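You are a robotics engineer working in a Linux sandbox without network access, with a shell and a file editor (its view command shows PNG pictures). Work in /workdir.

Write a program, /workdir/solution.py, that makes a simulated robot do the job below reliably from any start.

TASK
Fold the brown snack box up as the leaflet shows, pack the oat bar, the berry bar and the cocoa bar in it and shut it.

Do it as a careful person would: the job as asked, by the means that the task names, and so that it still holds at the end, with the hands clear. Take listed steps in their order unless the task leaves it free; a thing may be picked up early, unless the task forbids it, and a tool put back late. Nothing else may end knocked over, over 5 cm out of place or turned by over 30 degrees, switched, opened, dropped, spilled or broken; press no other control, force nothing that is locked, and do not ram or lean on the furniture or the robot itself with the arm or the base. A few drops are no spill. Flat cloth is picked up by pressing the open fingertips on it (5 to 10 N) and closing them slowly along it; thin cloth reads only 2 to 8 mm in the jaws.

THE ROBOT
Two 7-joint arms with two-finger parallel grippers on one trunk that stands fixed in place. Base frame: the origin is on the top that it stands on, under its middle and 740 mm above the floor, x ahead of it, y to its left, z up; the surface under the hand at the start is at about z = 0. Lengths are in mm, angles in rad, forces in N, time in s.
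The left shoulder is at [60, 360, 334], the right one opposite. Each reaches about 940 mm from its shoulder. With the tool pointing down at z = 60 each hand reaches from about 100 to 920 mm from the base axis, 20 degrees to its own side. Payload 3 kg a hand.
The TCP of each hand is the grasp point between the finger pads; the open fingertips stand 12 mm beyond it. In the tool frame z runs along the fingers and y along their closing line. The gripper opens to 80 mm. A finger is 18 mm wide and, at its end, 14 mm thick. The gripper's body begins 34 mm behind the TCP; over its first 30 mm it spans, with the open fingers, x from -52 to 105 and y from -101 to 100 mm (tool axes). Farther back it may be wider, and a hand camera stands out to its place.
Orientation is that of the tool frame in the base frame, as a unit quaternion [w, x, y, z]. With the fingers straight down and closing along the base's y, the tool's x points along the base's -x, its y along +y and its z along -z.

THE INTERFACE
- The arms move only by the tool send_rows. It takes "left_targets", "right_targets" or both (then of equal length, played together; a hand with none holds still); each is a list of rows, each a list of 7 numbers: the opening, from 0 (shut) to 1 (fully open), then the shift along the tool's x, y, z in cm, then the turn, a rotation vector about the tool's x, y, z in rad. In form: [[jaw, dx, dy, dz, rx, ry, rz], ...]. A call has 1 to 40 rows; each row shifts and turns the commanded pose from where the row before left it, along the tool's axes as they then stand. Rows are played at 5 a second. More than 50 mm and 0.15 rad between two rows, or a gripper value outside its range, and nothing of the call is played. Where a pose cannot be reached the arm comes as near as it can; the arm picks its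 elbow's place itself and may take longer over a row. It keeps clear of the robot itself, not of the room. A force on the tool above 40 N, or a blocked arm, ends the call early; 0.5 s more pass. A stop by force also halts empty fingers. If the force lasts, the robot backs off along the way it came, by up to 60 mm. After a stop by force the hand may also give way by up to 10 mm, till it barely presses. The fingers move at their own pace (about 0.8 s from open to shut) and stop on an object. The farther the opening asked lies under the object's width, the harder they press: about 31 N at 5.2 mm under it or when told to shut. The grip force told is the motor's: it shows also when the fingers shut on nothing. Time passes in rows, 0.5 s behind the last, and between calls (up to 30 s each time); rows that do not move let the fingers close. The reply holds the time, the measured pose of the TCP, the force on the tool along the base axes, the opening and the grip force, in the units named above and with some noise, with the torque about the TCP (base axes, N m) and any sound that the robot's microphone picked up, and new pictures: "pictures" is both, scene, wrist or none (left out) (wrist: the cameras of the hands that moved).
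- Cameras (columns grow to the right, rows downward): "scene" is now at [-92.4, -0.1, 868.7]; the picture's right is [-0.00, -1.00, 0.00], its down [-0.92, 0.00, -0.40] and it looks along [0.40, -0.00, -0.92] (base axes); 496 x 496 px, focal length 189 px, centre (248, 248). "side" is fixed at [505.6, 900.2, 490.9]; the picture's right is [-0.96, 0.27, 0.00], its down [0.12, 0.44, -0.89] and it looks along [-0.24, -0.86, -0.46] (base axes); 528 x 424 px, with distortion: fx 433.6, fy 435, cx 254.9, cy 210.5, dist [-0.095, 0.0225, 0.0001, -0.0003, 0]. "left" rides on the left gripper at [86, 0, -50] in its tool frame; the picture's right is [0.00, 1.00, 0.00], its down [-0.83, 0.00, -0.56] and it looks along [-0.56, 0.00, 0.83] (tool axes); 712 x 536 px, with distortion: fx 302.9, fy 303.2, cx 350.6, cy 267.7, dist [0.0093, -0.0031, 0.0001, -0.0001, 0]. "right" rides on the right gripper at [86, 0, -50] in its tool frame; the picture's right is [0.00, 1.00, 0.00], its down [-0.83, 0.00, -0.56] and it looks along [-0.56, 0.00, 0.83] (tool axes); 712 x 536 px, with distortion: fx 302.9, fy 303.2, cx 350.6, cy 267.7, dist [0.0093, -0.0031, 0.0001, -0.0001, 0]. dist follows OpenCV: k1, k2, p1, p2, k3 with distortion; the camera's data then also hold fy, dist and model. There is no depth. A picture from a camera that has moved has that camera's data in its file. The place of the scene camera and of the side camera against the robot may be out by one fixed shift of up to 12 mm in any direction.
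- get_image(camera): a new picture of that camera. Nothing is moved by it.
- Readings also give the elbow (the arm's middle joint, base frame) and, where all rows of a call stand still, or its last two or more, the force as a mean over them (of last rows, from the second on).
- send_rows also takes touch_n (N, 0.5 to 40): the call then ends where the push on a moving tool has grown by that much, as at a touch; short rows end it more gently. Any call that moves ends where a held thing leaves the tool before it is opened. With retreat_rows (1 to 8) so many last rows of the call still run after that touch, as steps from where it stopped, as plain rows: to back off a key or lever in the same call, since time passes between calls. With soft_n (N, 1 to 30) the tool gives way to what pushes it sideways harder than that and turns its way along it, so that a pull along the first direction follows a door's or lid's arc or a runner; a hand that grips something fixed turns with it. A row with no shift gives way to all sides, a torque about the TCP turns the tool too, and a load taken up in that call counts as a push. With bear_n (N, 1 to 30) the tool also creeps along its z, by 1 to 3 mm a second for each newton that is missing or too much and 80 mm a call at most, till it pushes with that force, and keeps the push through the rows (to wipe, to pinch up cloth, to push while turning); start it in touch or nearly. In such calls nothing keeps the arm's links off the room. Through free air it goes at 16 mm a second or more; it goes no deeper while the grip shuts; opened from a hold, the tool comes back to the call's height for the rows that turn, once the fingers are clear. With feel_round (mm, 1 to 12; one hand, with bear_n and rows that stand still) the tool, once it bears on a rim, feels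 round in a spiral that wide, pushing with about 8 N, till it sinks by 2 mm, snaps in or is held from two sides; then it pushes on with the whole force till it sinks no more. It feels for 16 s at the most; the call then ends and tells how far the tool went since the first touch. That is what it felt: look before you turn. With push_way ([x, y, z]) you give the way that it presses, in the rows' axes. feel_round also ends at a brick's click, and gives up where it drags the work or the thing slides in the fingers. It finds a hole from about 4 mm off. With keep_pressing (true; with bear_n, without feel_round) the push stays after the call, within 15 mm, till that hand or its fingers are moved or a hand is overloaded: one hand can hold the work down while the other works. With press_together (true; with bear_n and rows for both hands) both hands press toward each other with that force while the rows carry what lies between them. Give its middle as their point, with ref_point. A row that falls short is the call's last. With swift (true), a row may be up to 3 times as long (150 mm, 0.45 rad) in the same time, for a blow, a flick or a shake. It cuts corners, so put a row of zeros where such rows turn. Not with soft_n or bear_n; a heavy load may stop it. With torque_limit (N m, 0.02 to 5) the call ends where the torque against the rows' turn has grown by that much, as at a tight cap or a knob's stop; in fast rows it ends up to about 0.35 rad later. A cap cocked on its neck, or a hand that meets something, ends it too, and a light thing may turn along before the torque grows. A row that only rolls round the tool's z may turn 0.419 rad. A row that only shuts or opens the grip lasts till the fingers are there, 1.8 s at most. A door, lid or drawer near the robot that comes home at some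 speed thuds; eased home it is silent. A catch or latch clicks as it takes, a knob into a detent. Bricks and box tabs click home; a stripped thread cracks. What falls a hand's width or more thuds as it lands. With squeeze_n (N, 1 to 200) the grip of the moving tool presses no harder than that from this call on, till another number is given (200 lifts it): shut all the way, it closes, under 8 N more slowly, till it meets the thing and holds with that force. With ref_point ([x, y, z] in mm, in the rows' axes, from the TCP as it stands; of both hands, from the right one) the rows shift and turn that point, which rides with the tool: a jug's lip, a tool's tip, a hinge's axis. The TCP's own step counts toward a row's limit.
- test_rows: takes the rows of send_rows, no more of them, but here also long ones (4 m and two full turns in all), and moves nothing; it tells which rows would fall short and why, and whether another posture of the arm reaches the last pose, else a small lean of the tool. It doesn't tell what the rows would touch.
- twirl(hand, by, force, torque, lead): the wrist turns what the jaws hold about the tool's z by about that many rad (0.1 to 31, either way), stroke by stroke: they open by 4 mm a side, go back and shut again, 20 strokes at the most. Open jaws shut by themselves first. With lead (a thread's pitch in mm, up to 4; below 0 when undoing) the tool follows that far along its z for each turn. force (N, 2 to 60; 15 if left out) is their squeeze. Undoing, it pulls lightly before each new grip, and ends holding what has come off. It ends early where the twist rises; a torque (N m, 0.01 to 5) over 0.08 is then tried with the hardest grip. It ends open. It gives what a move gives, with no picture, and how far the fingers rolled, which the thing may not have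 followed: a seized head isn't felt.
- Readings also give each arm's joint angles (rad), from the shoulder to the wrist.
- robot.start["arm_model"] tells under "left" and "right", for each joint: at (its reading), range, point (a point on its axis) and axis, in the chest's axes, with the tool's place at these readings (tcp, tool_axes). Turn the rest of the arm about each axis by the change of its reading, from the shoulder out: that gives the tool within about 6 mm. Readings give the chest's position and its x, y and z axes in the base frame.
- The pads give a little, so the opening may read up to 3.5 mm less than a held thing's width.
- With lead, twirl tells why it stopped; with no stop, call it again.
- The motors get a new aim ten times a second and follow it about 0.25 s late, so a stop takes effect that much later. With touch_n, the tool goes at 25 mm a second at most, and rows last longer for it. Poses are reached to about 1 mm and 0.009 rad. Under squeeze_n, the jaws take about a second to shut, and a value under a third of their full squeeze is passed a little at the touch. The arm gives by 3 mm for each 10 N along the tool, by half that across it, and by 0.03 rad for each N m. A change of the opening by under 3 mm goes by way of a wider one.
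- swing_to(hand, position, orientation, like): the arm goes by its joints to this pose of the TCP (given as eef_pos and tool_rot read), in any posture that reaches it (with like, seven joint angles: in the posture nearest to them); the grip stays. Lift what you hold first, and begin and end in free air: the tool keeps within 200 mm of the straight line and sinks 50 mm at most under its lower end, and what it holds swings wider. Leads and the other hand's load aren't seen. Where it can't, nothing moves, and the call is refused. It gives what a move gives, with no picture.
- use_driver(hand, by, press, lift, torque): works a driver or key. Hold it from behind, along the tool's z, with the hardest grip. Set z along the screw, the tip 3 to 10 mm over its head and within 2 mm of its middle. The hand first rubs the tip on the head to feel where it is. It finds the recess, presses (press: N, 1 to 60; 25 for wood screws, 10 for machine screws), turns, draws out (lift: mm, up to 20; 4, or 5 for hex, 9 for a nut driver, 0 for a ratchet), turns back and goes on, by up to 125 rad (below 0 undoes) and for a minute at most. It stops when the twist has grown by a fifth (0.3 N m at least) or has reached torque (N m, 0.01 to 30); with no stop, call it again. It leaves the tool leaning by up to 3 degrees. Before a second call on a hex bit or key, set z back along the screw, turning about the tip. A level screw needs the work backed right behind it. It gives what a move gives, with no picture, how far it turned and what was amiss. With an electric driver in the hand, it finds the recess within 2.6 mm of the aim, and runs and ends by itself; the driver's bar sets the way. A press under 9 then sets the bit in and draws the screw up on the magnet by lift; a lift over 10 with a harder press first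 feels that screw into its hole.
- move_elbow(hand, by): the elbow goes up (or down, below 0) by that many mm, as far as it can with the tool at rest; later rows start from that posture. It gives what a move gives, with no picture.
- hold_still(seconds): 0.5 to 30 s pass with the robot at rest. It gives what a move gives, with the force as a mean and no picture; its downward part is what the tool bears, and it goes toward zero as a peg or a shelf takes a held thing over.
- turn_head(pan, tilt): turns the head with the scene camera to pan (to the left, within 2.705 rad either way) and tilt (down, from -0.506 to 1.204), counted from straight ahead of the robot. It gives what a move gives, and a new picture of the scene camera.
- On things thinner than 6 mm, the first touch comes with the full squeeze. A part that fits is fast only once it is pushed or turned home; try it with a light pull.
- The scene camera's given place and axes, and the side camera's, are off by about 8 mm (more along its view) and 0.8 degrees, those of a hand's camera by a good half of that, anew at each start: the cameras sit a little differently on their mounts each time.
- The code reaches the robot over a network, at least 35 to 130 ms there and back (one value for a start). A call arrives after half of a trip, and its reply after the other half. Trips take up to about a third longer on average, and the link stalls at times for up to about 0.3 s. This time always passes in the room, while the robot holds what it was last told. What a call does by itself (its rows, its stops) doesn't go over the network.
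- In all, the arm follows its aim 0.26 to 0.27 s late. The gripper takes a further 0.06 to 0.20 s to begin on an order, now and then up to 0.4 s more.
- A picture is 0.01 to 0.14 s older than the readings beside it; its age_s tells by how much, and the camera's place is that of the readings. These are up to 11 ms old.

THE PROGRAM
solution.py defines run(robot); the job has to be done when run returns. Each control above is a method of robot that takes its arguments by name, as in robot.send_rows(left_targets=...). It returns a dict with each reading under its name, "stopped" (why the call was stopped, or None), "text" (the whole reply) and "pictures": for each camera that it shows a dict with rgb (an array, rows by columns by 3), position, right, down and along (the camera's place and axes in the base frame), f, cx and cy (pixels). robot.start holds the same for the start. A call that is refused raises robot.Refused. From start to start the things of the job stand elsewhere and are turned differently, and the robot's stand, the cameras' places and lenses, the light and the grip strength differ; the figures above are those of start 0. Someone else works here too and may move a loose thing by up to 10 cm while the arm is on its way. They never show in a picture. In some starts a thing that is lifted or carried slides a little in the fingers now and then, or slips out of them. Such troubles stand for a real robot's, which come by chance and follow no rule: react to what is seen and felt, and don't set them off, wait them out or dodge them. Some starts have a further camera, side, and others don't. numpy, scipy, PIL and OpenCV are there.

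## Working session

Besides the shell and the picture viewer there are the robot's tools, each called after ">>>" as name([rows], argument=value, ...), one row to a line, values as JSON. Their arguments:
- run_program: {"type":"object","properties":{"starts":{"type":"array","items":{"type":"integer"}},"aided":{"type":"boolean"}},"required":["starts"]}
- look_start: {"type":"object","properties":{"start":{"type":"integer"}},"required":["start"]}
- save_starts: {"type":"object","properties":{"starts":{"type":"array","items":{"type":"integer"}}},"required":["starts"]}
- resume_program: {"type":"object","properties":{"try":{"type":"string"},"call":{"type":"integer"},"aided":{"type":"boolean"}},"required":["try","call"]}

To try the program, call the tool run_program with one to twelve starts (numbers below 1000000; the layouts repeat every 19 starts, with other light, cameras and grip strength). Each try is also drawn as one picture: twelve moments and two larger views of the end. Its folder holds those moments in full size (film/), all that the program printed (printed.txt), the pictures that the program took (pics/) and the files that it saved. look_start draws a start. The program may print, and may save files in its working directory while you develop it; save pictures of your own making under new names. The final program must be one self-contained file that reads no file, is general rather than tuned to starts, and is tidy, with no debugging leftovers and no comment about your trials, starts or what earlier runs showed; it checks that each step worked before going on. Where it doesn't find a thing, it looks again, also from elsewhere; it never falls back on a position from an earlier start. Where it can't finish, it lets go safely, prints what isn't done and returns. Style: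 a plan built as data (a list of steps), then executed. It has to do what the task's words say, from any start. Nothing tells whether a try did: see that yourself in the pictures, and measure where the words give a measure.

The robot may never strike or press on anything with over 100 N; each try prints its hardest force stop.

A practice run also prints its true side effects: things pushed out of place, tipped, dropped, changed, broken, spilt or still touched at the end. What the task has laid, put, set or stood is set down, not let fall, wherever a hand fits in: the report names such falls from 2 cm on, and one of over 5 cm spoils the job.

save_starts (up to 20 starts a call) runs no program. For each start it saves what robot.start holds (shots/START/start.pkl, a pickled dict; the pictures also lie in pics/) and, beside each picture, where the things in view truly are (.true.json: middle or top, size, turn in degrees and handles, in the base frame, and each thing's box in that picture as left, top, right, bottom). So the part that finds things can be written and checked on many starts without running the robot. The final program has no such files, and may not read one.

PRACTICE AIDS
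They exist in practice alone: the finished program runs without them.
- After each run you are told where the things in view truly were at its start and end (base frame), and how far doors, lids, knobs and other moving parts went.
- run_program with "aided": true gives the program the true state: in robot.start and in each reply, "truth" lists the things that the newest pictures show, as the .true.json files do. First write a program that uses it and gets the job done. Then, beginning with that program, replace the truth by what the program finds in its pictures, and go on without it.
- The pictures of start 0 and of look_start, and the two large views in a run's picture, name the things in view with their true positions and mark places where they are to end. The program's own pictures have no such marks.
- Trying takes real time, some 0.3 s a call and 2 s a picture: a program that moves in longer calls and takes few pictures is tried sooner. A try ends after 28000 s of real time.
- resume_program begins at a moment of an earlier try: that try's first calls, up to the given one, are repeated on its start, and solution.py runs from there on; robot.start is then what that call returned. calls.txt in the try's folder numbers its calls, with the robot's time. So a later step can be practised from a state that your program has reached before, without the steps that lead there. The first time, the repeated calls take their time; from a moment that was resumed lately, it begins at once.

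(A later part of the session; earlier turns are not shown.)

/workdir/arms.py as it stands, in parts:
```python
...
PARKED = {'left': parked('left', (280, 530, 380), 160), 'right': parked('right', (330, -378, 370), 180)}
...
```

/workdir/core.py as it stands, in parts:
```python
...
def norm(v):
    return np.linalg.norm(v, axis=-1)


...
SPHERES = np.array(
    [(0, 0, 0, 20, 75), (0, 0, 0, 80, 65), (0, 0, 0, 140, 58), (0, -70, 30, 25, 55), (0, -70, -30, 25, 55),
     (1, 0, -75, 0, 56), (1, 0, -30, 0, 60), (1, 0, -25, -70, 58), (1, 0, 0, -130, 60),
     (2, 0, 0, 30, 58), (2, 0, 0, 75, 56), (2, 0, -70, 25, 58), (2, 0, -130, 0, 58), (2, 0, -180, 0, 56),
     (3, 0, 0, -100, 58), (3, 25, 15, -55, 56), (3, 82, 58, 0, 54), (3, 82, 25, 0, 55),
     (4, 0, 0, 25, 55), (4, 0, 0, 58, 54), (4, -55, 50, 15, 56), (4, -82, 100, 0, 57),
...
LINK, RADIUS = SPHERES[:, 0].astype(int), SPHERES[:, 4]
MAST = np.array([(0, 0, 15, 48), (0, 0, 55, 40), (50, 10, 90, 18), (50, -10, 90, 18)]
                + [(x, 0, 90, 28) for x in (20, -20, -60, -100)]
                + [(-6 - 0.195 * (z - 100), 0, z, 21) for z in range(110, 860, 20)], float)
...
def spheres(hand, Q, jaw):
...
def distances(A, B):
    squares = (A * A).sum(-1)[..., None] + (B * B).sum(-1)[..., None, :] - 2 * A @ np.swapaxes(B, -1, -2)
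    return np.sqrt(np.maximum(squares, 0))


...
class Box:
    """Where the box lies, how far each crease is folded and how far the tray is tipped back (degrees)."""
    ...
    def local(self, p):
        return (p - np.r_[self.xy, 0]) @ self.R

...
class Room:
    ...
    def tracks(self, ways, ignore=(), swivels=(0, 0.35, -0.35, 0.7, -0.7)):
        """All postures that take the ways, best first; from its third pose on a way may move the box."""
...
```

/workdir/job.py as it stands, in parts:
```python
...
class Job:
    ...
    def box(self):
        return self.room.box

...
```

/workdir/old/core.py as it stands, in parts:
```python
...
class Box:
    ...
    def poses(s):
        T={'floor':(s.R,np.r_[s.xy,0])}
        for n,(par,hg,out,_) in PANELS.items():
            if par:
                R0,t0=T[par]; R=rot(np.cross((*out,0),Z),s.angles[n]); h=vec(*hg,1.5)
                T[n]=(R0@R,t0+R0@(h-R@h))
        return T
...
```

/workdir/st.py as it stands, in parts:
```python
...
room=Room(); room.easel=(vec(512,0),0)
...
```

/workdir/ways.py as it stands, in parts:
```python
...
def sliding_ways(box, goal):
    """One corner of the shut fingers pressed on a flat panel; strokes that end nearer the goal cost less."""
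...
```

```bash
cd /workdir && awk '/STEP 6/{f=1} /STEP 7/{f=0} f' runs/090_start36/log.txt | grep -v "send_" | cut -c1-170 | head -60; echo;  awk '/STEP 6/{f=1} f' runs/090_start35/log.txt | grep "begin.*to\|fit_box \[.*,"  | cut -c1-170 | head -16
```

```text
  68  119.4 == STEP 6 fold_side side+ real 111 cpu 34
  68  119.4    begin 45 l at [122.4 128.1  18.4] to (228.4,-66.8,6.5) 
  70  131.1      swing l [122.1 128.4  83.7] F [-0.5  0.2 -0.4] w 0.4
  71  131.1    fit_box [26]  (125.8,-176.4,24.2)  0.0s
  76  146.3    begin 38 l[0]
  78  149.7      swing l [-58.5   6.5 249.7] F [-0.3  0.3 -0.7] w 79.9
  80  149.7    fit_box [27, 28]  (245.6,-72.9,11.4)  0.0s
  80  149.7    begin 36 l at [-120.7 -127.2   18.4] to (215.2,-41.6,2.0) 
  82  165.1      swing l [-100.8  -29.5  143.6] F [-0.2  0.4 -0.6] w 0.0
  83  165.1   REFUSED swing_to it found no way there; nothing moved
  84  165.1   REFUSED swing_to it found no way there; nothing moved
  85  166.3      swing l [-100.9  -29.3  143.6] F [-1.1 -0.1 -0.4] w 0.0
  86  166.3   REFUSED swing_to it found no way there; nothing moved
  87  166.3   REFUSED swing_to it found no way there; nothing moved
  88  167.5      swing l [-100.9  -29.3  143.6] F [-0.5  0.9  0. ] w 0.0
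  89  167.5   REFUSED swing_to it found no way there; nothing moved
  90  167.5   REFUSED swing_to it found no way there; nothing moved
  91  168.7      swing l [-100.9  -29.3  143.6] F [-0.8 -0.4  0.1] w 0.0
  92  168.7   REFUSED swing_to it found no way there; nothing moved
  93  168.7   REFUSED swing_to it found no way there; nothing moved
  94  169.9      swing l [-100.9  -29.3  143.6] F [-1.1  0.2 -0.1] w 0.0
  95  169.9   REFUSED swing_to it found no way there; nothing moved
  96  169.9   REFUSED swing_to it found no way there; nothing moved
  96  169.9 !! TROUBLE no free way for the left arm
  96  169.9    begin 105 l[0]
  98  173.8      swing l [131.6 -11.3 249.9] F [ 0.   1.  -0.5] w 79.8
 100  173.8    fit_box [29, 30]  (245.6,-72.9,11.4)  0.0s
 100  173.8    begin 24 l at [-120.7 -127.2   18.4] to (215.2,-41.6,2.0) 
 102  184.0   REFUSED swing_to it found no way there; nothing moved
 103  186.2      swing l [-121.2 -127.2  143.7] F [0.2 0.4 0.8] w 0.2
 104  186.2   REFUSED swing_to it found no way there; nothing moved
 105  186.2   REFUSED swing_to it found no way there; nothing moved
 106  187.4      swing l [-120.8 -127.4  143.2] F [ 0.8 -0.8 -0.5] w 0.2
 107  187.4   REFUSED swing_to it found no way there; nothing moved
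 108  187.4   REFUSED swing_to it found no way there; nothing moved
 109  187.4   REFUSED swing_to it found no way there; nothing moved
 110  188.6      swing l [-120.8 -127.4  143.2] F [ 1.5 -0.4 -0.3] w 0.2
 111  188.6   REFUSED swing_to it found no way there; nothing moved
 112  188.6   REFUSED swing_to it found no way there; nothing moved
 113  189.8      swing l [-120.8 -127.4  143.2] F [-0.5 -0.6  0. ] w 0.2
 114  189.8   REFUSED swing_to it found no way there; nothing moved
 115  189.8   REFUSED swing_to it found no way there; nothing moved
 115  189.8 !! TROUBLE no free way for the left arm
 115  189.8    begin 105 l[0]
 117  193.6      swing l [131.  -11.1 249.2] F [-0.1  0.7 -0.3] w 80.2
 119  193.6    fit_box [31, 32]  (245.6,-72.9,11.4)  0.0s
 119  193.6    begin 25 l at [-120.7 -127.2   18.4] to (215.2,-41.6,2.0) 
 121  205.0   REFUSED swing_to it found no way there; nothing moved
 122  207.1      swing l [-120.4 -127.3  143.7] F [-0.2 -0.5  0.3] w 0.0
 123  207.1   REFUSED swing_to it found no way there; nothing moved
 124  207.1   REFUSED swing_to it found no way there; nothing moved
 125  208.2      swing l [-120.4 -127.2  143.6] F [-0.9 -0.   0.5] w 0.0
 126  208.2   REFUSED swing_to it found no way there; nothing moved
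 127  208.2   REFUSED swing_to it found no way there; nothing moved
 128  208.2   REFUSED swing_to it found no way there; nothing moved
 129  209.4      swing l [-120.4 -127.2  143.6] F [-0.1  0.5  0.4] w 0.0
 130  209.4   REFUSED swing_to it found no way there; nothing moved
 131  209.4   REFUSED swing_to it found no way there; nothing moved
 132  210.5      swing l [-120.4 -127.2  143.6] F [-0.9 -0.2  0. ] w 0.0
 133  210.5   REFUSED swing_to it found no way there; nothing moved

 120  186.8    begin 40 r at [39.2 -8.7 18.4] to (153.1,51.5,-23.9) 
 123  197.6    fit_box [45]  (43.1,179.5,-20.5)  0.0s
 132  216.8    fit_box [46, 47]  (156.7,52.0,-28.1)  0.0s
 132  216.8    begin 38 r at [-0.5 13.9 18.4] to (212.0,-40.0,-29.9) 
 135  230.8    fit_box [48]  (156.7,52.0,-28.1)  0.0s
 143  246.7    fit_box [49, 50]  (210.9,-32.5,-32.5)  0.0s
 143  246.7    begin 45 l at [-1.5 13.8 18.4] to (212.0,-40.0,-32.6) 
 147  256.8    fit_box [51]  (210.9,-32.5,-32.5)  0.0s
 155  266.6    fit_box [52, 53]  (211.7,-39.4,-32.6)  0.0s
 155  266.6    begin 45 l at [-1.5 13.8 18.4] to (212.0,-40.0,-32.6) 
 158  271.4    fit_box [54]  (211.7,-39.4,-32.6)  0.0s
 166  280.7    fit_box [55, 56]  (211.7,-39.4,-32.6)  0.0s
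 166  280.7    begin 45 l at [-1.5 13.8 18.4] to (212.0,-40.0,-32.6) 
 169  285.4    fit_box [57]  (211.7,-39.4,-32.6)  0.0s
 177  294.4    fit_box [58, 59]  (211.7,-39.7,-32.6)  0.0s
 177  294.4    begin 45 l at [-1.6 13.8 18.4] to (212.0,-40.0,-32.6) 
```

```bash
cd /workdir && head -c 600 runs/090_start36/calls.txt; sed -n '82,84p;101,104p;121,124p' runs/090_start36/calls.txt | cut -c1-420; awk '/STEP 6/{f=1} /STEP 7/{f=0} f' runs/090_start36/log.txt | grep -v "send_" | cut -c1-170 | sed -n '61,80p'
```

```text
1 0.8 s send_rows
2 2.0 s send_rows
3 4.6 s swing_to
4 6.4 s swing_to
5 6.5 s get_image
6 6.6 s get_image
7 6.7 s get_image
8 7.8 s send_rows
9 10.7 s swing_to
10 10.7 s get_image
11 10.8 s get_image
12 14.2 s send_rows
13 15.6 s send_rows
14 17.0 s send_rows
15 18.4 s send_rows
16 19.9 s send_rows
17 20.7 s send_rows
18 23.6 s swing_to
19 23.6 s get_image
20 23.7 s get_image
21 23.8 s get_image
22 28.1 s swing_to
23 28.2 s get_image
24 30.3 s swing_to
25 30.3 s get_image
26 32.9 s swing_to
27 34.2 s swing_to
28 34.3 s get_image
29 36.3 s swing_to
30 36.3 s get_image
31 40.7 s swing_to
32 41.982 165.1 s swing_to
83 166.3 s swing_to
84 167.5 s swing_to
101 207.1 s swing_to
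102 208.2 s swing_to
103 209.4 s swing_to
104 210.5 s swing_to
121 250.0 s swing_to
122 250.1 s get_image
123 251.1 s send_rows
124 253.7 s send_rows
 134  210.5   REFUSED swing_to it found no way there; nothing moved
 134  210.5 !! TROUBLE no free way for the left arm
 134  210.5    begin 105 l[0]
 136  214.1      swing l [131.3 -11.4 249.1] F [ 1.   0.1 -0.6] w 79.9
 138  214.1    fit_box [33, 34]  (245.6,-72.9,11.4)  0.0s
 138  214.1    begin 22 l at [-123.2 -107.8   18.4] to (215.2,-41.6,2.0) 
 140  226.6      swing l [-123.2 -108.1   83.2] F [-0.8  0.2  0.7] w 0.0
 141  226.6    fit_box [35]  (245.5,-72.9,11.5)  0.0s
 145  235.6    begin 48 l[0]
 147  239.1      swing l [ -1.7 -57.6 249.3] F [ 0.1 -0.8  0.3] w 80.0
 149  239.1    fit_box [36, 37]  (203.7,-33.4,7.2)  0.0s
 149  239.1    begin 42 l at [119.4 130.8  18.4] to (223.5,-51.6,0.7) 
 151  250.0      swing l [119.7 130.3  83.9] F [ 0.1 -0.3 -0.4] w 0.0
 152  250.0    fit_box [38]  (203.8,-33.4,7.1)  0.0s
 156  257.9    begin 40 l[0]
 158  261.6      swing l [-58.6   0.4 249. ] F [0.6 0.3 0.6] w 79.8
 160  261.6    fit_box [39, 40]  (230.6,-57.4,3.5)  0.0s
 160  261.6    begin 45 l at [ 6.9 12.1 18.4] to (212.0,-40.0,3.8) 
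 162  274.1      swing l [ 7.2 12.  83.4] F [ 0.1 -0.9  0.4] w 0.0
 163  274.1    fit_box [41]  (230.6,-57.4,3.5)  0.0s
```

```bash
cd /workdir && cat > s11.py <<'E'
from st import *
room.box=Box((245.6,-72.9),11.4); goal=Box((212,-40),-5)
ws=[w for w in sliding_ways(room.box,goal) if w.hand=='left' and (norm(room.box.local(w.poses[1][0])[:2]-(-120.7,-127.2))<1 or norm(room.box.local(w.poses[1][0])[:2]-(-123.2,-107.8))<1) and abs(w.detail.yaw-2)<.3]
other=spheres('right',PARKED['right'][None],1)[0]
for t in room.tracks(ws):
    S=t.spheres[0]; d=distances(S,other)-RADIUS[:,None]-RADIUS; i,j=np.unravel_index(d.argmin(),d.shape); dm=distances(S,MAST[:,:3])-RADIUS[:,None]-MAST[:,3]; a,b=np.unravel_index(dm.argmin(),dm.shape)
    print(np.round(t.way.poses[0][0]),np.round(t.way.poses[0][1][:,0],1),t.Q[0].round(2),'apart %.0f'%d.min(),SPHERES[i],SPHERES[j],'mast %.0f'%dm.min(),SPHERES[a],MAST[b])
E
python3 s11.py
```

```text
[ 146. -203.   83.] [0.  1.  0.2] [ 1.33  0.53  0.06  1.98  0.1   0.83 -0.24] apart 7 [ 5.  0. 82.  0. 49.] [ 2.  0.  0. 75. 56.] mast 114 [   5.    0.   72. -135.   34.] [-62.55   0.   390.    21.  ]
[ 152. -222.   83.] [-1.   0.   0.2] [1.18 0.5  0.21 2.14 0.24 0.42 1.16] apart 40 [ 5.  0. 82.  0. 49.] [ 2.  0.  0. 75. 56.] mast 112 [   5.    0.   72. -135.   34.] [-62.55   0.   390.    21.  ]
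[ 146. -203.   83.] [0.  1.  0.2] [ 1.13  0.55  0.28  1.98 -0.05  0.83 -0.14] apart 17 [ 5.  0. 82.  0. 49.] [ 2.  0.  0. 75. 56.] mast 122 [   5.    0.   72. -135.   34.] [-62.55   0.   390.    21.  ]
[ 146. -203.   83.] [0.  1.  0.2] [ 1.55  0.54 -0.16  1.98  0.26  0.85 -0.35] apart -4 [ 5.  0. 82.  0. 49.] [ 2.  0.  0. 75. 56.] mast 91 [ 3. 82. 58.  0. 54.] [-89.85   0.   530.    21.  ]
[ 152. -222.   83.] [-1.   0.   0.2] [1.39 0.49 0.02 2.13 0.44 0.45 1.02] apart 24 [ 5.  0. 82.  0. 49.] [ 2.  0.  0. 75. 56.] mast 102 [   5.    0.   35. -180.   52.] [-66.45   0.   410.    21.  ]
[ 146. -203.   83.] [0.  1.  0.2] [ 0.96  0.58  0.45  1.98 -0.19  0.84 -0.05] apart 22 [ 6. 88. 38.  0. 45.] [ 2.  0.  0. 75. 56.] mast 128 [  5.   0.  85. -95.  32.] [-54.75   0.   350.    21.  ]
[ 152. -222.   83.] [-1.   0.   0.2] [ 1.62  0.5  -0.21  2.11  0.64  0.5   0.89] apart 9 [ 5.  0. 82.  0. 49.] [ 2.  0.  0. 75. 56.] mast 86 [   5.    0.   35. -180.   52.] [-66.45   0.   410.    21.  ]
[ 152. -222.   83.] [-1.   0.   0.2] [1.03 0.52 0.35 2.14 0.08 0.41 1.27] apart 43 [  8.   0. -80. -55.  23.] [  0.   0.   0. 140.  58.] mast 111 [  5.   0.  88. -55.  38.] [-46.95   0.   310.    21.  ]
[ 146. -203.   83.] [0.  1.  0.2] [ 1.74  0.57 -0.36  1.97  0.4   0.88 -0.44] apart -13 [ 5.  0. 82.  0. 49.] [ 2.  0.  0. 75. 56.] mast 69 [ 3. 82. 58.  0. 54.] [-89.85   0.   530.    21.  ]
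[ 152. -222.   83.] [-1.   0.   0.2] [ 0.92  0.54  0.45  2.14 -0.06  0.41  1.37] apart 43 [  8.   0. -80. -55.  23.] [  0.   0.   0. 140.  58.] mast 110 [  5.   0.  88. -55.  38.] [-46.95   0.   310.    21.  ]
```

```bash
cd /workdir && awk '/STEP 9/{f=1} f' runs/090_start36/log.txt | cut -c1-190 | sed -n '1,14p'; echo ...;  awk '/STEP 11/{f=1} f' runs/090_start36/log.txt | cut -c1-190 | head -36; echo; awk '/STEP 8/{f=1} /STEP 9/{f=0} f' runs/090_start23/log.txt | cut -c1-190 | tail -42
```

```text
 274  480.6 == STEP 9 fold_ear back ear+ real 483 cpu 120
 274  480.6    begin 27 r[180,0]
 275  489.2      send_ r [  2.8  79.6 249.1] F [0.1 0.3 0.3] w 0.1
 276  492.8      swing r [ 119.7 -127.1   81.9] F [-0.1 -1.1  0.4] w 0.1
 276  492.8    begin 29 l[20,115,0,-20]
 277  494.4      send_ l [ 42.7 538.8 379.9] F [-0.4 -0.4  0.2] w 80.0
 278  497.7      swing l [ 15.4 114.6  81.7] F [-1.3  0.9 -0.2] w 80.0
 280  497.7    fit_box [60, 61]  (236.8,-8.7,-0.0) side+=75 side-=83 fe+=88 be-=-38 0.0s
 281  499.3      send_ l [ 14.7 114.5  17.7] F [ 1.1 -0.1  0.8] w 80.0 stopped in row 2 (left hand): the force on the tool passed its limit at 40 N (the readings are from after the stop); th
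 281  499.3 !! TROUBLE the left hand was stopped: stopped in row 2 (left hand): the force on the tool passed its limit at 40 N (the readings are from after the stop); the commanded pose is n
 282  500.3      send_ l [ 12.7 113.5  83.1] F [-0.9 -0.8  0.2] w 80.0
 283  501.1      send_ r [ 120.  -127.1   84.2] F [ 1.3 -0.5 -0.2] w 0.1
 284  504.7      swing l [ 42.5 539.1 379.6] F [-0.4  0.5  0.5] w 80.0
 284  504.7    begin 121 r[0]
...
 338  590.4 == STEP 11 fold_ear front ear- real 583 cpu 143
 338  590.4    begin 16 l[90,-12] jo16 ma21
 339  597.6      swing r [  65.  -337.6  370.1] F [ 0.   0.  -0.5] w 80.0
 340  601.5      swing l [-125.3  131.7   82.1] F [-0.1 -0.1  0.1] w 0.0
 340  601.5    begin 14 r[20,-115,90,-20]
 341  604.5      swing r [  20.2 -118.9   81.6] F [ 0.5  0.9 -1. ] w 80.0
 343  604.5    fit_box [74, 75]  (264.1,-41.0,0.3) side+=80 side-=76 fe+=88 be+=86 be-=84 0.0s
 344  605.8      send_ r [  19.  -120.    19.3] F [-0.8  0.5 -0.5] w 80.0
 345  607.5      send_ r [  19.3 -120.1   17.6] F [-2.3 -0.5  7.2] w 79.6 bear_n=7
 346  608.3      send_ r [  19.3 -120.1   17.4] F [-3.7  0.9 16.7] w 79.6
 347  609.7      send_ r [  19.3 -120.1   17.2] F [-5.3  0.6 24.3] w 79.6 bear_n=25
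 348  613.3      send_ l [-49.2  87.1  28. ] F [ 1.2 -0.6  0.3] w 0.0 stopped in row 16 (right hand): the force on the tool passed its limit at 40 N (the readings are from after the stop); t
 348  613.3 !! TROUBLE the left hand was stopped: stopped in row 16 (right hand): the force on the tool passed its limit at 40 N (the readings are from after the stop); the commanded pose is
 349  614.3      send_ l [-48.   87.   86.6] F [-0.3  1.  -0.3] w 0.0
 350  615.1      send_ r [  21.4 -126.3   25.3] F [-0.8  0.2 -0.2] w 79.8
 351  616.1      send_ r [  20.9 -124.9   86.1] F [ 0.3 -0.3  0.1] w 79.8
 352  619.4      swing r [  63.7 -337.4  369.9] F [ 0.8  1.3 -0.6] w 79.8
 352  619.4    begin 104 l[0]
 353  621.0      send_ l [-48.   86.9  86.5] F [ 0.6  0.9 -0.1] w 79.8
 354  622.8      swing l [-63.1  21.6 249.4] F [-0.9  0.4 -0.3] w 79.8
 356  622.8    fit_box [76, 77]  (263.4,-55.0,3.0) side+=80 side-=82 fe+=88 fe-=65 be+=86 be-=83 0.0s
 356  622.8    begin 28 l[-89,-50,90,1]
 357  625.2      send_ l [-60.4  38.5 248.9] F [ 0.4 -0.3 -0.1] w 39.6
 358  627.2      swing l [-89.4 -50.2  84.9] F [ 0.   0.3 -0.2] w 39.6
 359  627.2    fit_box [78]  (263.5,-54.9,3.1) side+=80 side-=82 fe+=88 fe-=65 be+=86 be-=83 0.0s
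 360  628.3      send_ l [-89.7 -49.3  37.9] F [ 0.3 -0.4  1. ] w 39.6
 361  629.5      send_ l [-89.8 -49.4  37.8] F [ 0.4 -0.8  1.4] w 2.6
 362  630.3      send_ l [-88.3 -31.8  37.8] F [-0.3 -3.1  4.7] w 2.6
 363  631.9      send_ l [-87.9 -51.   37.8] F [-0.4  0.5 -0.7] w 39.7
 364  632.9      send_ l [-88.2 -49.2  80.7] F [-0.3 -0.6  0. ] w 39.7
 365  632.9    fit_box [79]  (263.6,-41.4,0.3) side+=80 side-=83 fe+=88 fe-=65 be+=86 be-=83 0.0s
 365  632.9 !! TROUBLE there is no room for both hands
 366  641.4      send_ l [-87.4 -48.6  84.7] F [-0.2  0.9  0.4] w 39.7
 366  641.4    begin 98 l[0]
 367  642.9      send_ l [-87.2 -48.7  85.8] F [ 0.1 -0.2  0.2] w 79.6
 368  644.9      swing l [-41.7  10.4 249.4] F [ 0.2  0.3 -0.2] w 79.6

 219  411.7      send_ l [ 50.3 116.2  31.5] F [ 0.1  0.  -0.4] w 6.1 stopped in row 12 (left hand): the force on the tool passed its limit at 45 N (the readings are from after the stop); th
 219  411.7 !! TROUBLE the left hand was stopped: stopped in row 12 (left hand): the force on the tool passed its limit at 45 N (the readings are from after the stop); the commanded pose is 
 220  413.0      send_ l [ 51.2 117.   31.5] F [ 0.7  0.9 -0.1] w 39.9
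 221  414.0      send_ l [ 52.8 117.5  82.6] F [ 0.3 -0.1  0.6] w 40.3
 222  414.8      send_ r [  11.  -123.5   26.6] F [-0.4  0.8 -0.4] w 79.9
 223  415.8      send_ r [  13.  -121.4   84.8] F [-0.2 -0.3 -1.3] w 79.9
 224  419.2      swing r [  94.1 -367.7  369.6] F [ 0.4 -0.8 -0.4] w 79.9
 224  419.2    begin 110 l[0]
 225  420.0      send_ l [ 52.  117.4  85.5] F [ 0.2 -0.3  0.4] w 40.3
 226  421.2      send_ l [ 52.1 117.4  85.5] F [ 0.4 -0.4 -0.5] w 80.1
 227  423.4      swing l [118.9  79.7 249.6] F [0.7 0.4 0.3] w 80.1
 229  423.4    fit_box [54, 55]  (207.1,-45.9,6.7) side+=83 side-=83 fe+=14 be-=-40 0.0s
 229  423.4    begin 21 l[89,0,90,1] ea21
 230  425.5      send_ l [161.9  97.6 249.3] F [ 0.4  0.5 -0.9] w 40.0
 231  427.6      swing l [88.9  0.3 84.6] F [ 0.7  0.2 -0.5] w 40.0
 232  427.6    fit_box [56]  (207.1,-45.9,6.7) side+=83 side-=83 fe+=14 be-=-39 0.0s
 233  428.8      send_ l [90.4  0.5 37.1] F [0.2 0.7 0.6] w 40.0
 234  430.0      send_ l [90.   0.5 36.9] F [ 0.3  0.4 -0.3] w 2.7
 235  431.4      send_ l [120.9  22.   36.8] F [-0.9 -1.1  2.4] w 2.7
 236  433.0      send_ l [89.7  0.6 36.8] F [0.1 0.4 0.5] w 40.0
 237  434.1      send_ l [88.5  0.3 85.3] F [-0.8  0.5 -0.1] w 40.0
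 238  434.1    fit_box [57]  (237.7,-10.4,0.2) side+=83 side-=83 fe+=14 be-=-39 0.0s
 238  434.1    begin 29 l[210,0]
 239  441.7      send_ l [85.7  0.5 85.3] F [-0.3  0.4 -0.2] w 0.0
 240  445.0      swing l [112.1 140.5  82.3] F [0.4 0.3 0.5] w 0.0
 240  445.0    begin 35 r[50,-115,0,-20]
 241  448.3      swing r [  45.6 -115.3   81.2] F [ 0.6  0.1 -0.1] w 79.9
 243  448.3    fit_box [58, 59]  (237.8,-10.4,0.3) side+=83 side-=83 fe+=14 be-=-39 0.0s
 244  449.7      send_ r [  43.8 -114.6   17.5] F [0.4 0.3 2.6] w 79.9
 245  451.5      send_ r [  43.8 -114.6   17.3] F [-0.2 -0.2  6. ] w 79.9 bear_n=7
 246  452.4      send_ r [  43.7 -114.6   17.2] F [ 0.8 -1.5 14.2] w 79.9
 247  453.8      send_ r [  43.8 -114.6   17. ] F [ 0.2 -3.2 25.2] w 79.9 bear_n=25
 248  457.6      send_ l [54.2 57.5 28. ] F [-0.6  1.1  0.2] w 0.0
 250  460.6      send_ l [ 52.7 116.6  27.9] F [-0.1  0.6  0.3] w 0.0
 251  461.7      send_ l [ 52.5 115.4  85.7] F [-0.4  0.1 -0.3] w 0.0
 252  462.6      send_ r [  44.5 -114.6   18.5] F [0.4 0.2 0.8] w 79.9
 253  463.6      send_ r [  44.6 -112.8   84.7] F [ 0.3 -0.7 -0.9] w 79.9
 254  467.0      swing r [  90.2 -368.2  370.3] F [-0.  -0.2  0.1] w 79.9
 254  467.0    begin 69 l[0]
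 255  468.6      send_ l [ 52.6 115.3  85.4] F [-0.4 -0.2 -0.6] w 80.0
 256  470.4      swing l [ 96.7 120.6 249.1] F [0.1 0.7 0.4] w 80.0
 258  470.4    fit_box [60, 61]  (236.7,-11.0,0.7) side+=75 side-=83 fe+=85 be-=-39 0.0s
```

```bash
cd /workdir && awk '/STEP 8/{f=1} /STEP 9/{f=0} f' runs/090_start23/log.txt | cut -c1-190 | head -28 | tail -16; grep -c REFUSED runs/090_start*/log.txt; grep -h "TIGHT\|swing off" runs/090_start*/log.txt | cut -c1-120 | head -40
```

```text
 210  397.4      send_ l [86.5 -0.2 84.9] F [-0.2 -0.2 -0.4] w 0.3
 211  400.3      swing l [122.8 133.   82.4] F [1.1 0.1 0. ] w 0.3
 211  400.3    begin 20 r[20,-115,0,-20]
 212  403.3      swing r [  15.8 -114.7   81.7] F [-0.5 -0.2 -0.4] w 79.2
 214  403.3    fit_box [52, 53]  (237.3,-9.5,-0.2) side+=83 side-=83 be-=-40 0.0s
 215  404.7      send_ r [  14.7 -117.    17.6] F [-1.6 -1.1  3.7] w 79.5
 216  406.5      send_ r [  14.7 -117.    17.4] F [-0.4 -1.9  7.9] w 79.5 bear_n=7
 217  407.3      send_ r [  14.7 -117.    17.2] F [ 1.1 -2.2 17.9] w 79.5
 218  408.7      send_ r [  14.7 -117.    17.1] F [ 0.6 -3.7 24.6] w 79.5 bear_n=25
 219  411.7      send_ l [ 50.3 116.2  31.5] F [ 0.1  0.  -0.4] w 6.1 stopped in row 12 (left hand): the force on the tool passed its limit at 45 N (the readings are from after the stop); th
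 219  411.7 !! TROUBLE the left hand was stopped: stopped in row 12 (left hand): the force on the tool passed its limit at 45 N (the readings are from after the stop); the commanded pose is 
 220  413.0      send_ l [ 51.2 117.   31.5] F [ 0.7  0.9 -0.1] w 39.9
 221  414.0      send_ l [ 52.8 117.5  82.6] F [ 0.3 -0.1  0.6] w 40.3
 222  414.8      send_ r [  11.  -123.5   26.6] F [-0.4  0.8 -0.4] w 79.9
 223  415.8      send_ r [  13.  -121.4   84.8] F [-0.2 -0.3 -1.3] w 79.9
 224  419.2      swing r [  94.1 -367.7  369.6] F [ 0.4 -0.8 -0.4] w 79.9
runs/090_start23/log.txt:0
runs/090_start27/log.txt:0
runs/090_start35/log.txt:10
runs/090_start36/log.txt:31
 152  293.6      TIGHT {'joints': 1} [2.86, 0.34, -1.53, 2.96, 1.15, 0.38, 0.21]
 154  296.2      TIGHT {'joints': 1} [2.86, 0.34, -1.53, 2.96, 1.15, 0.38, 0.22]
 155  297.0      TIGHT {'joints': 1} [2.86, 0.38, -1.52, 2.95, 1.19, 0.41, 0.19]
 156  297.8      TIGHT {'joints': 1} [2.86, 0.38, -1.52, 2.95, 1.19, 0.41, 0.19]
 157  298.6      TIGHT {'joints': 2} [2.85, 0.42, -1.5, 2.94, 1.23, 0.45, 0.17]
 158  299.4      TIGHT {'joints': 1} [2.86, 0.4, -1.52, 2.94, 1.21, 0.44, 0.18]
 159  300.3      TIGHT {'joints': 1} [2.86, 0.43, -1.51, 2.94, 1.23, 0.46, 0.17]
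 160  302.6      TIGHT {'joints': 2} [2.85, 0.42, -1.51, 2.94, 1.24, 0.45, 0.16]
 161  303.4      TIGHT {'joints': 3} [2.85, 0.42, -1.5, 2.94, 1.24, 0.45, 0.16]
 162  304.3      TIGHT {'joints': 0} [2.86, 0.42, -1.51, 2.94, 1.23, 0.45, 0.16]
 163  305.1      TIGHT {'joints': 1} [2.86, 0.42, -1.51, 2.93, 1.23, 0.45, 0.16]
 164  306.2      TIGHT {'joints': 1} [2.86, 0.42, -1.51, 2.94, 1.23, 0.45, 0.16]
 165  307.1      TIGHT {'joints': 1} [2.86, 0.42, -1.51, 2.93, 1.26, 0.46, 0.14]
 166  308.3      TIGHT {'joints': -1} [2.87, 0.43, -1.52, 2.93, 1.25, 0.46, 0.14]
 167  312.8      swing off [-0.32, -1.26, -0.09, -0.23, 0.41, -1.29, -0.9]
 261  482.8      swing off [-0.16, -0.0, 0.16, -0.0, -0.0, -0.0, -0.0]
 102  184.5      TIGHT {'joints': 1} [2.12, 0.05, -0.98, 3.03, 0.47, 0.09, 0.67]
 103  185.5      TIGHT {'joints': 1} [2.39, 0.05, -1.23, 3.03, 0.51, 0.1, 0.65]
 104  186.6      TIGHT {'joints': 1} [2.86, 0.35, -1.51, 2.96, 1.17, 0.39, 0.21]
 105  187.4      TIGHT {'joints': 2} [2.85, 0.37, -1.51, 2.96, 1.18, 0.4, 0.2]
 106  188.4      TIGHT {'joints': 1} [2.86, 0.37, -1.51, 2.96, 1.17, 0.4, 0.2]
 107  189.3      TIGHT {'joints': 1} [2.86, 0.37, -1.51, 2.96, 1.17, 0.4, 0.2]
 108  191.7      TIGHT {'joints': 1} [2.86, 0.37, -1.51, 2.96, 1.17, 0.4, 0.2]
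 109  192.5      TIGHT {'joints': 2} [2.85, 0.37, -1.51, 2.96, 1.17, 0.4, 0.2]
 110  193.4      TIGHT {'joints': 0} [2.86, 0.38, -1.52, 2.95, 1.18, 0.42, 0.2]
 111  194.2      TIGHT {'joints': 0} [2.86, 0.38, -1.52, 2.95, 1.18, 0.42, 0.2]
 112  195.1      TIGHT {'joints': 1} [2.86, 0.38, -1.52, 2.95, 1.18, 0.42, 0.2]
 113  195.9      TIGHT {'joints': 2} [2.85, 0.38, -1.51, 2.95, 1.18, 0.42, 0.2]
 114  198.3      TIGHT {'joints': 2} [2.85, 0.38, -1.51, 2.95, 1.18, 0.42, 0.2]
 115  199.1      TIGHT {'joints': 2} [2.85, 0.4, -1.51, 2.95, 1.19, 0.43, 0.19]
 116  200.0      TIGHT {'joints': -1} [2.87, 0.4, -1.52, 2.95, 1.18, 0.44, 0.19]
 117  200.9      TIGHT {'joints': 1} [2.86, 0.43, -1.51, 2.94, 1.21, 0.46, 0.17]
 118  201.7      TIGHT {'joints': 1} [2.86, 0.43, -1.51, 2.94, 1.21, 0.46, 0.17]
 119  202.6      TIGHT {'joints': 1} [2.86, 0.41, -1.52, 2.94, 1.19, 0.44, 0.18]
 120  205.0      TIGHT {'joints': 1} [2.86, 0.44, -1.51, 2.94, 1.24, 0.47, 0.15]
 121  205.8      TIGHT {'joints': 1} [2.86, 0.44, -1.51, 2.94, 1.24, 0.48, 0.16]
 122  206.7      TIGHT {'joints': 1} [2.86, 0.44, -1.51, 2.94, 1.24, 0.48, 0.16]
 186  336.1      swing off [-0.2, 0.0, 0.2, -0.0, 0.01, 0.0, -0.01]
 264  466.0      swing off [0.15, -0.0, -0.15, 0.0, -0.0, -0.01, -0.0]
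 291  523.2      swing off [-0.15, -0.0, 0.15, 0.0, 0.0, 0.01, -0.0]
```

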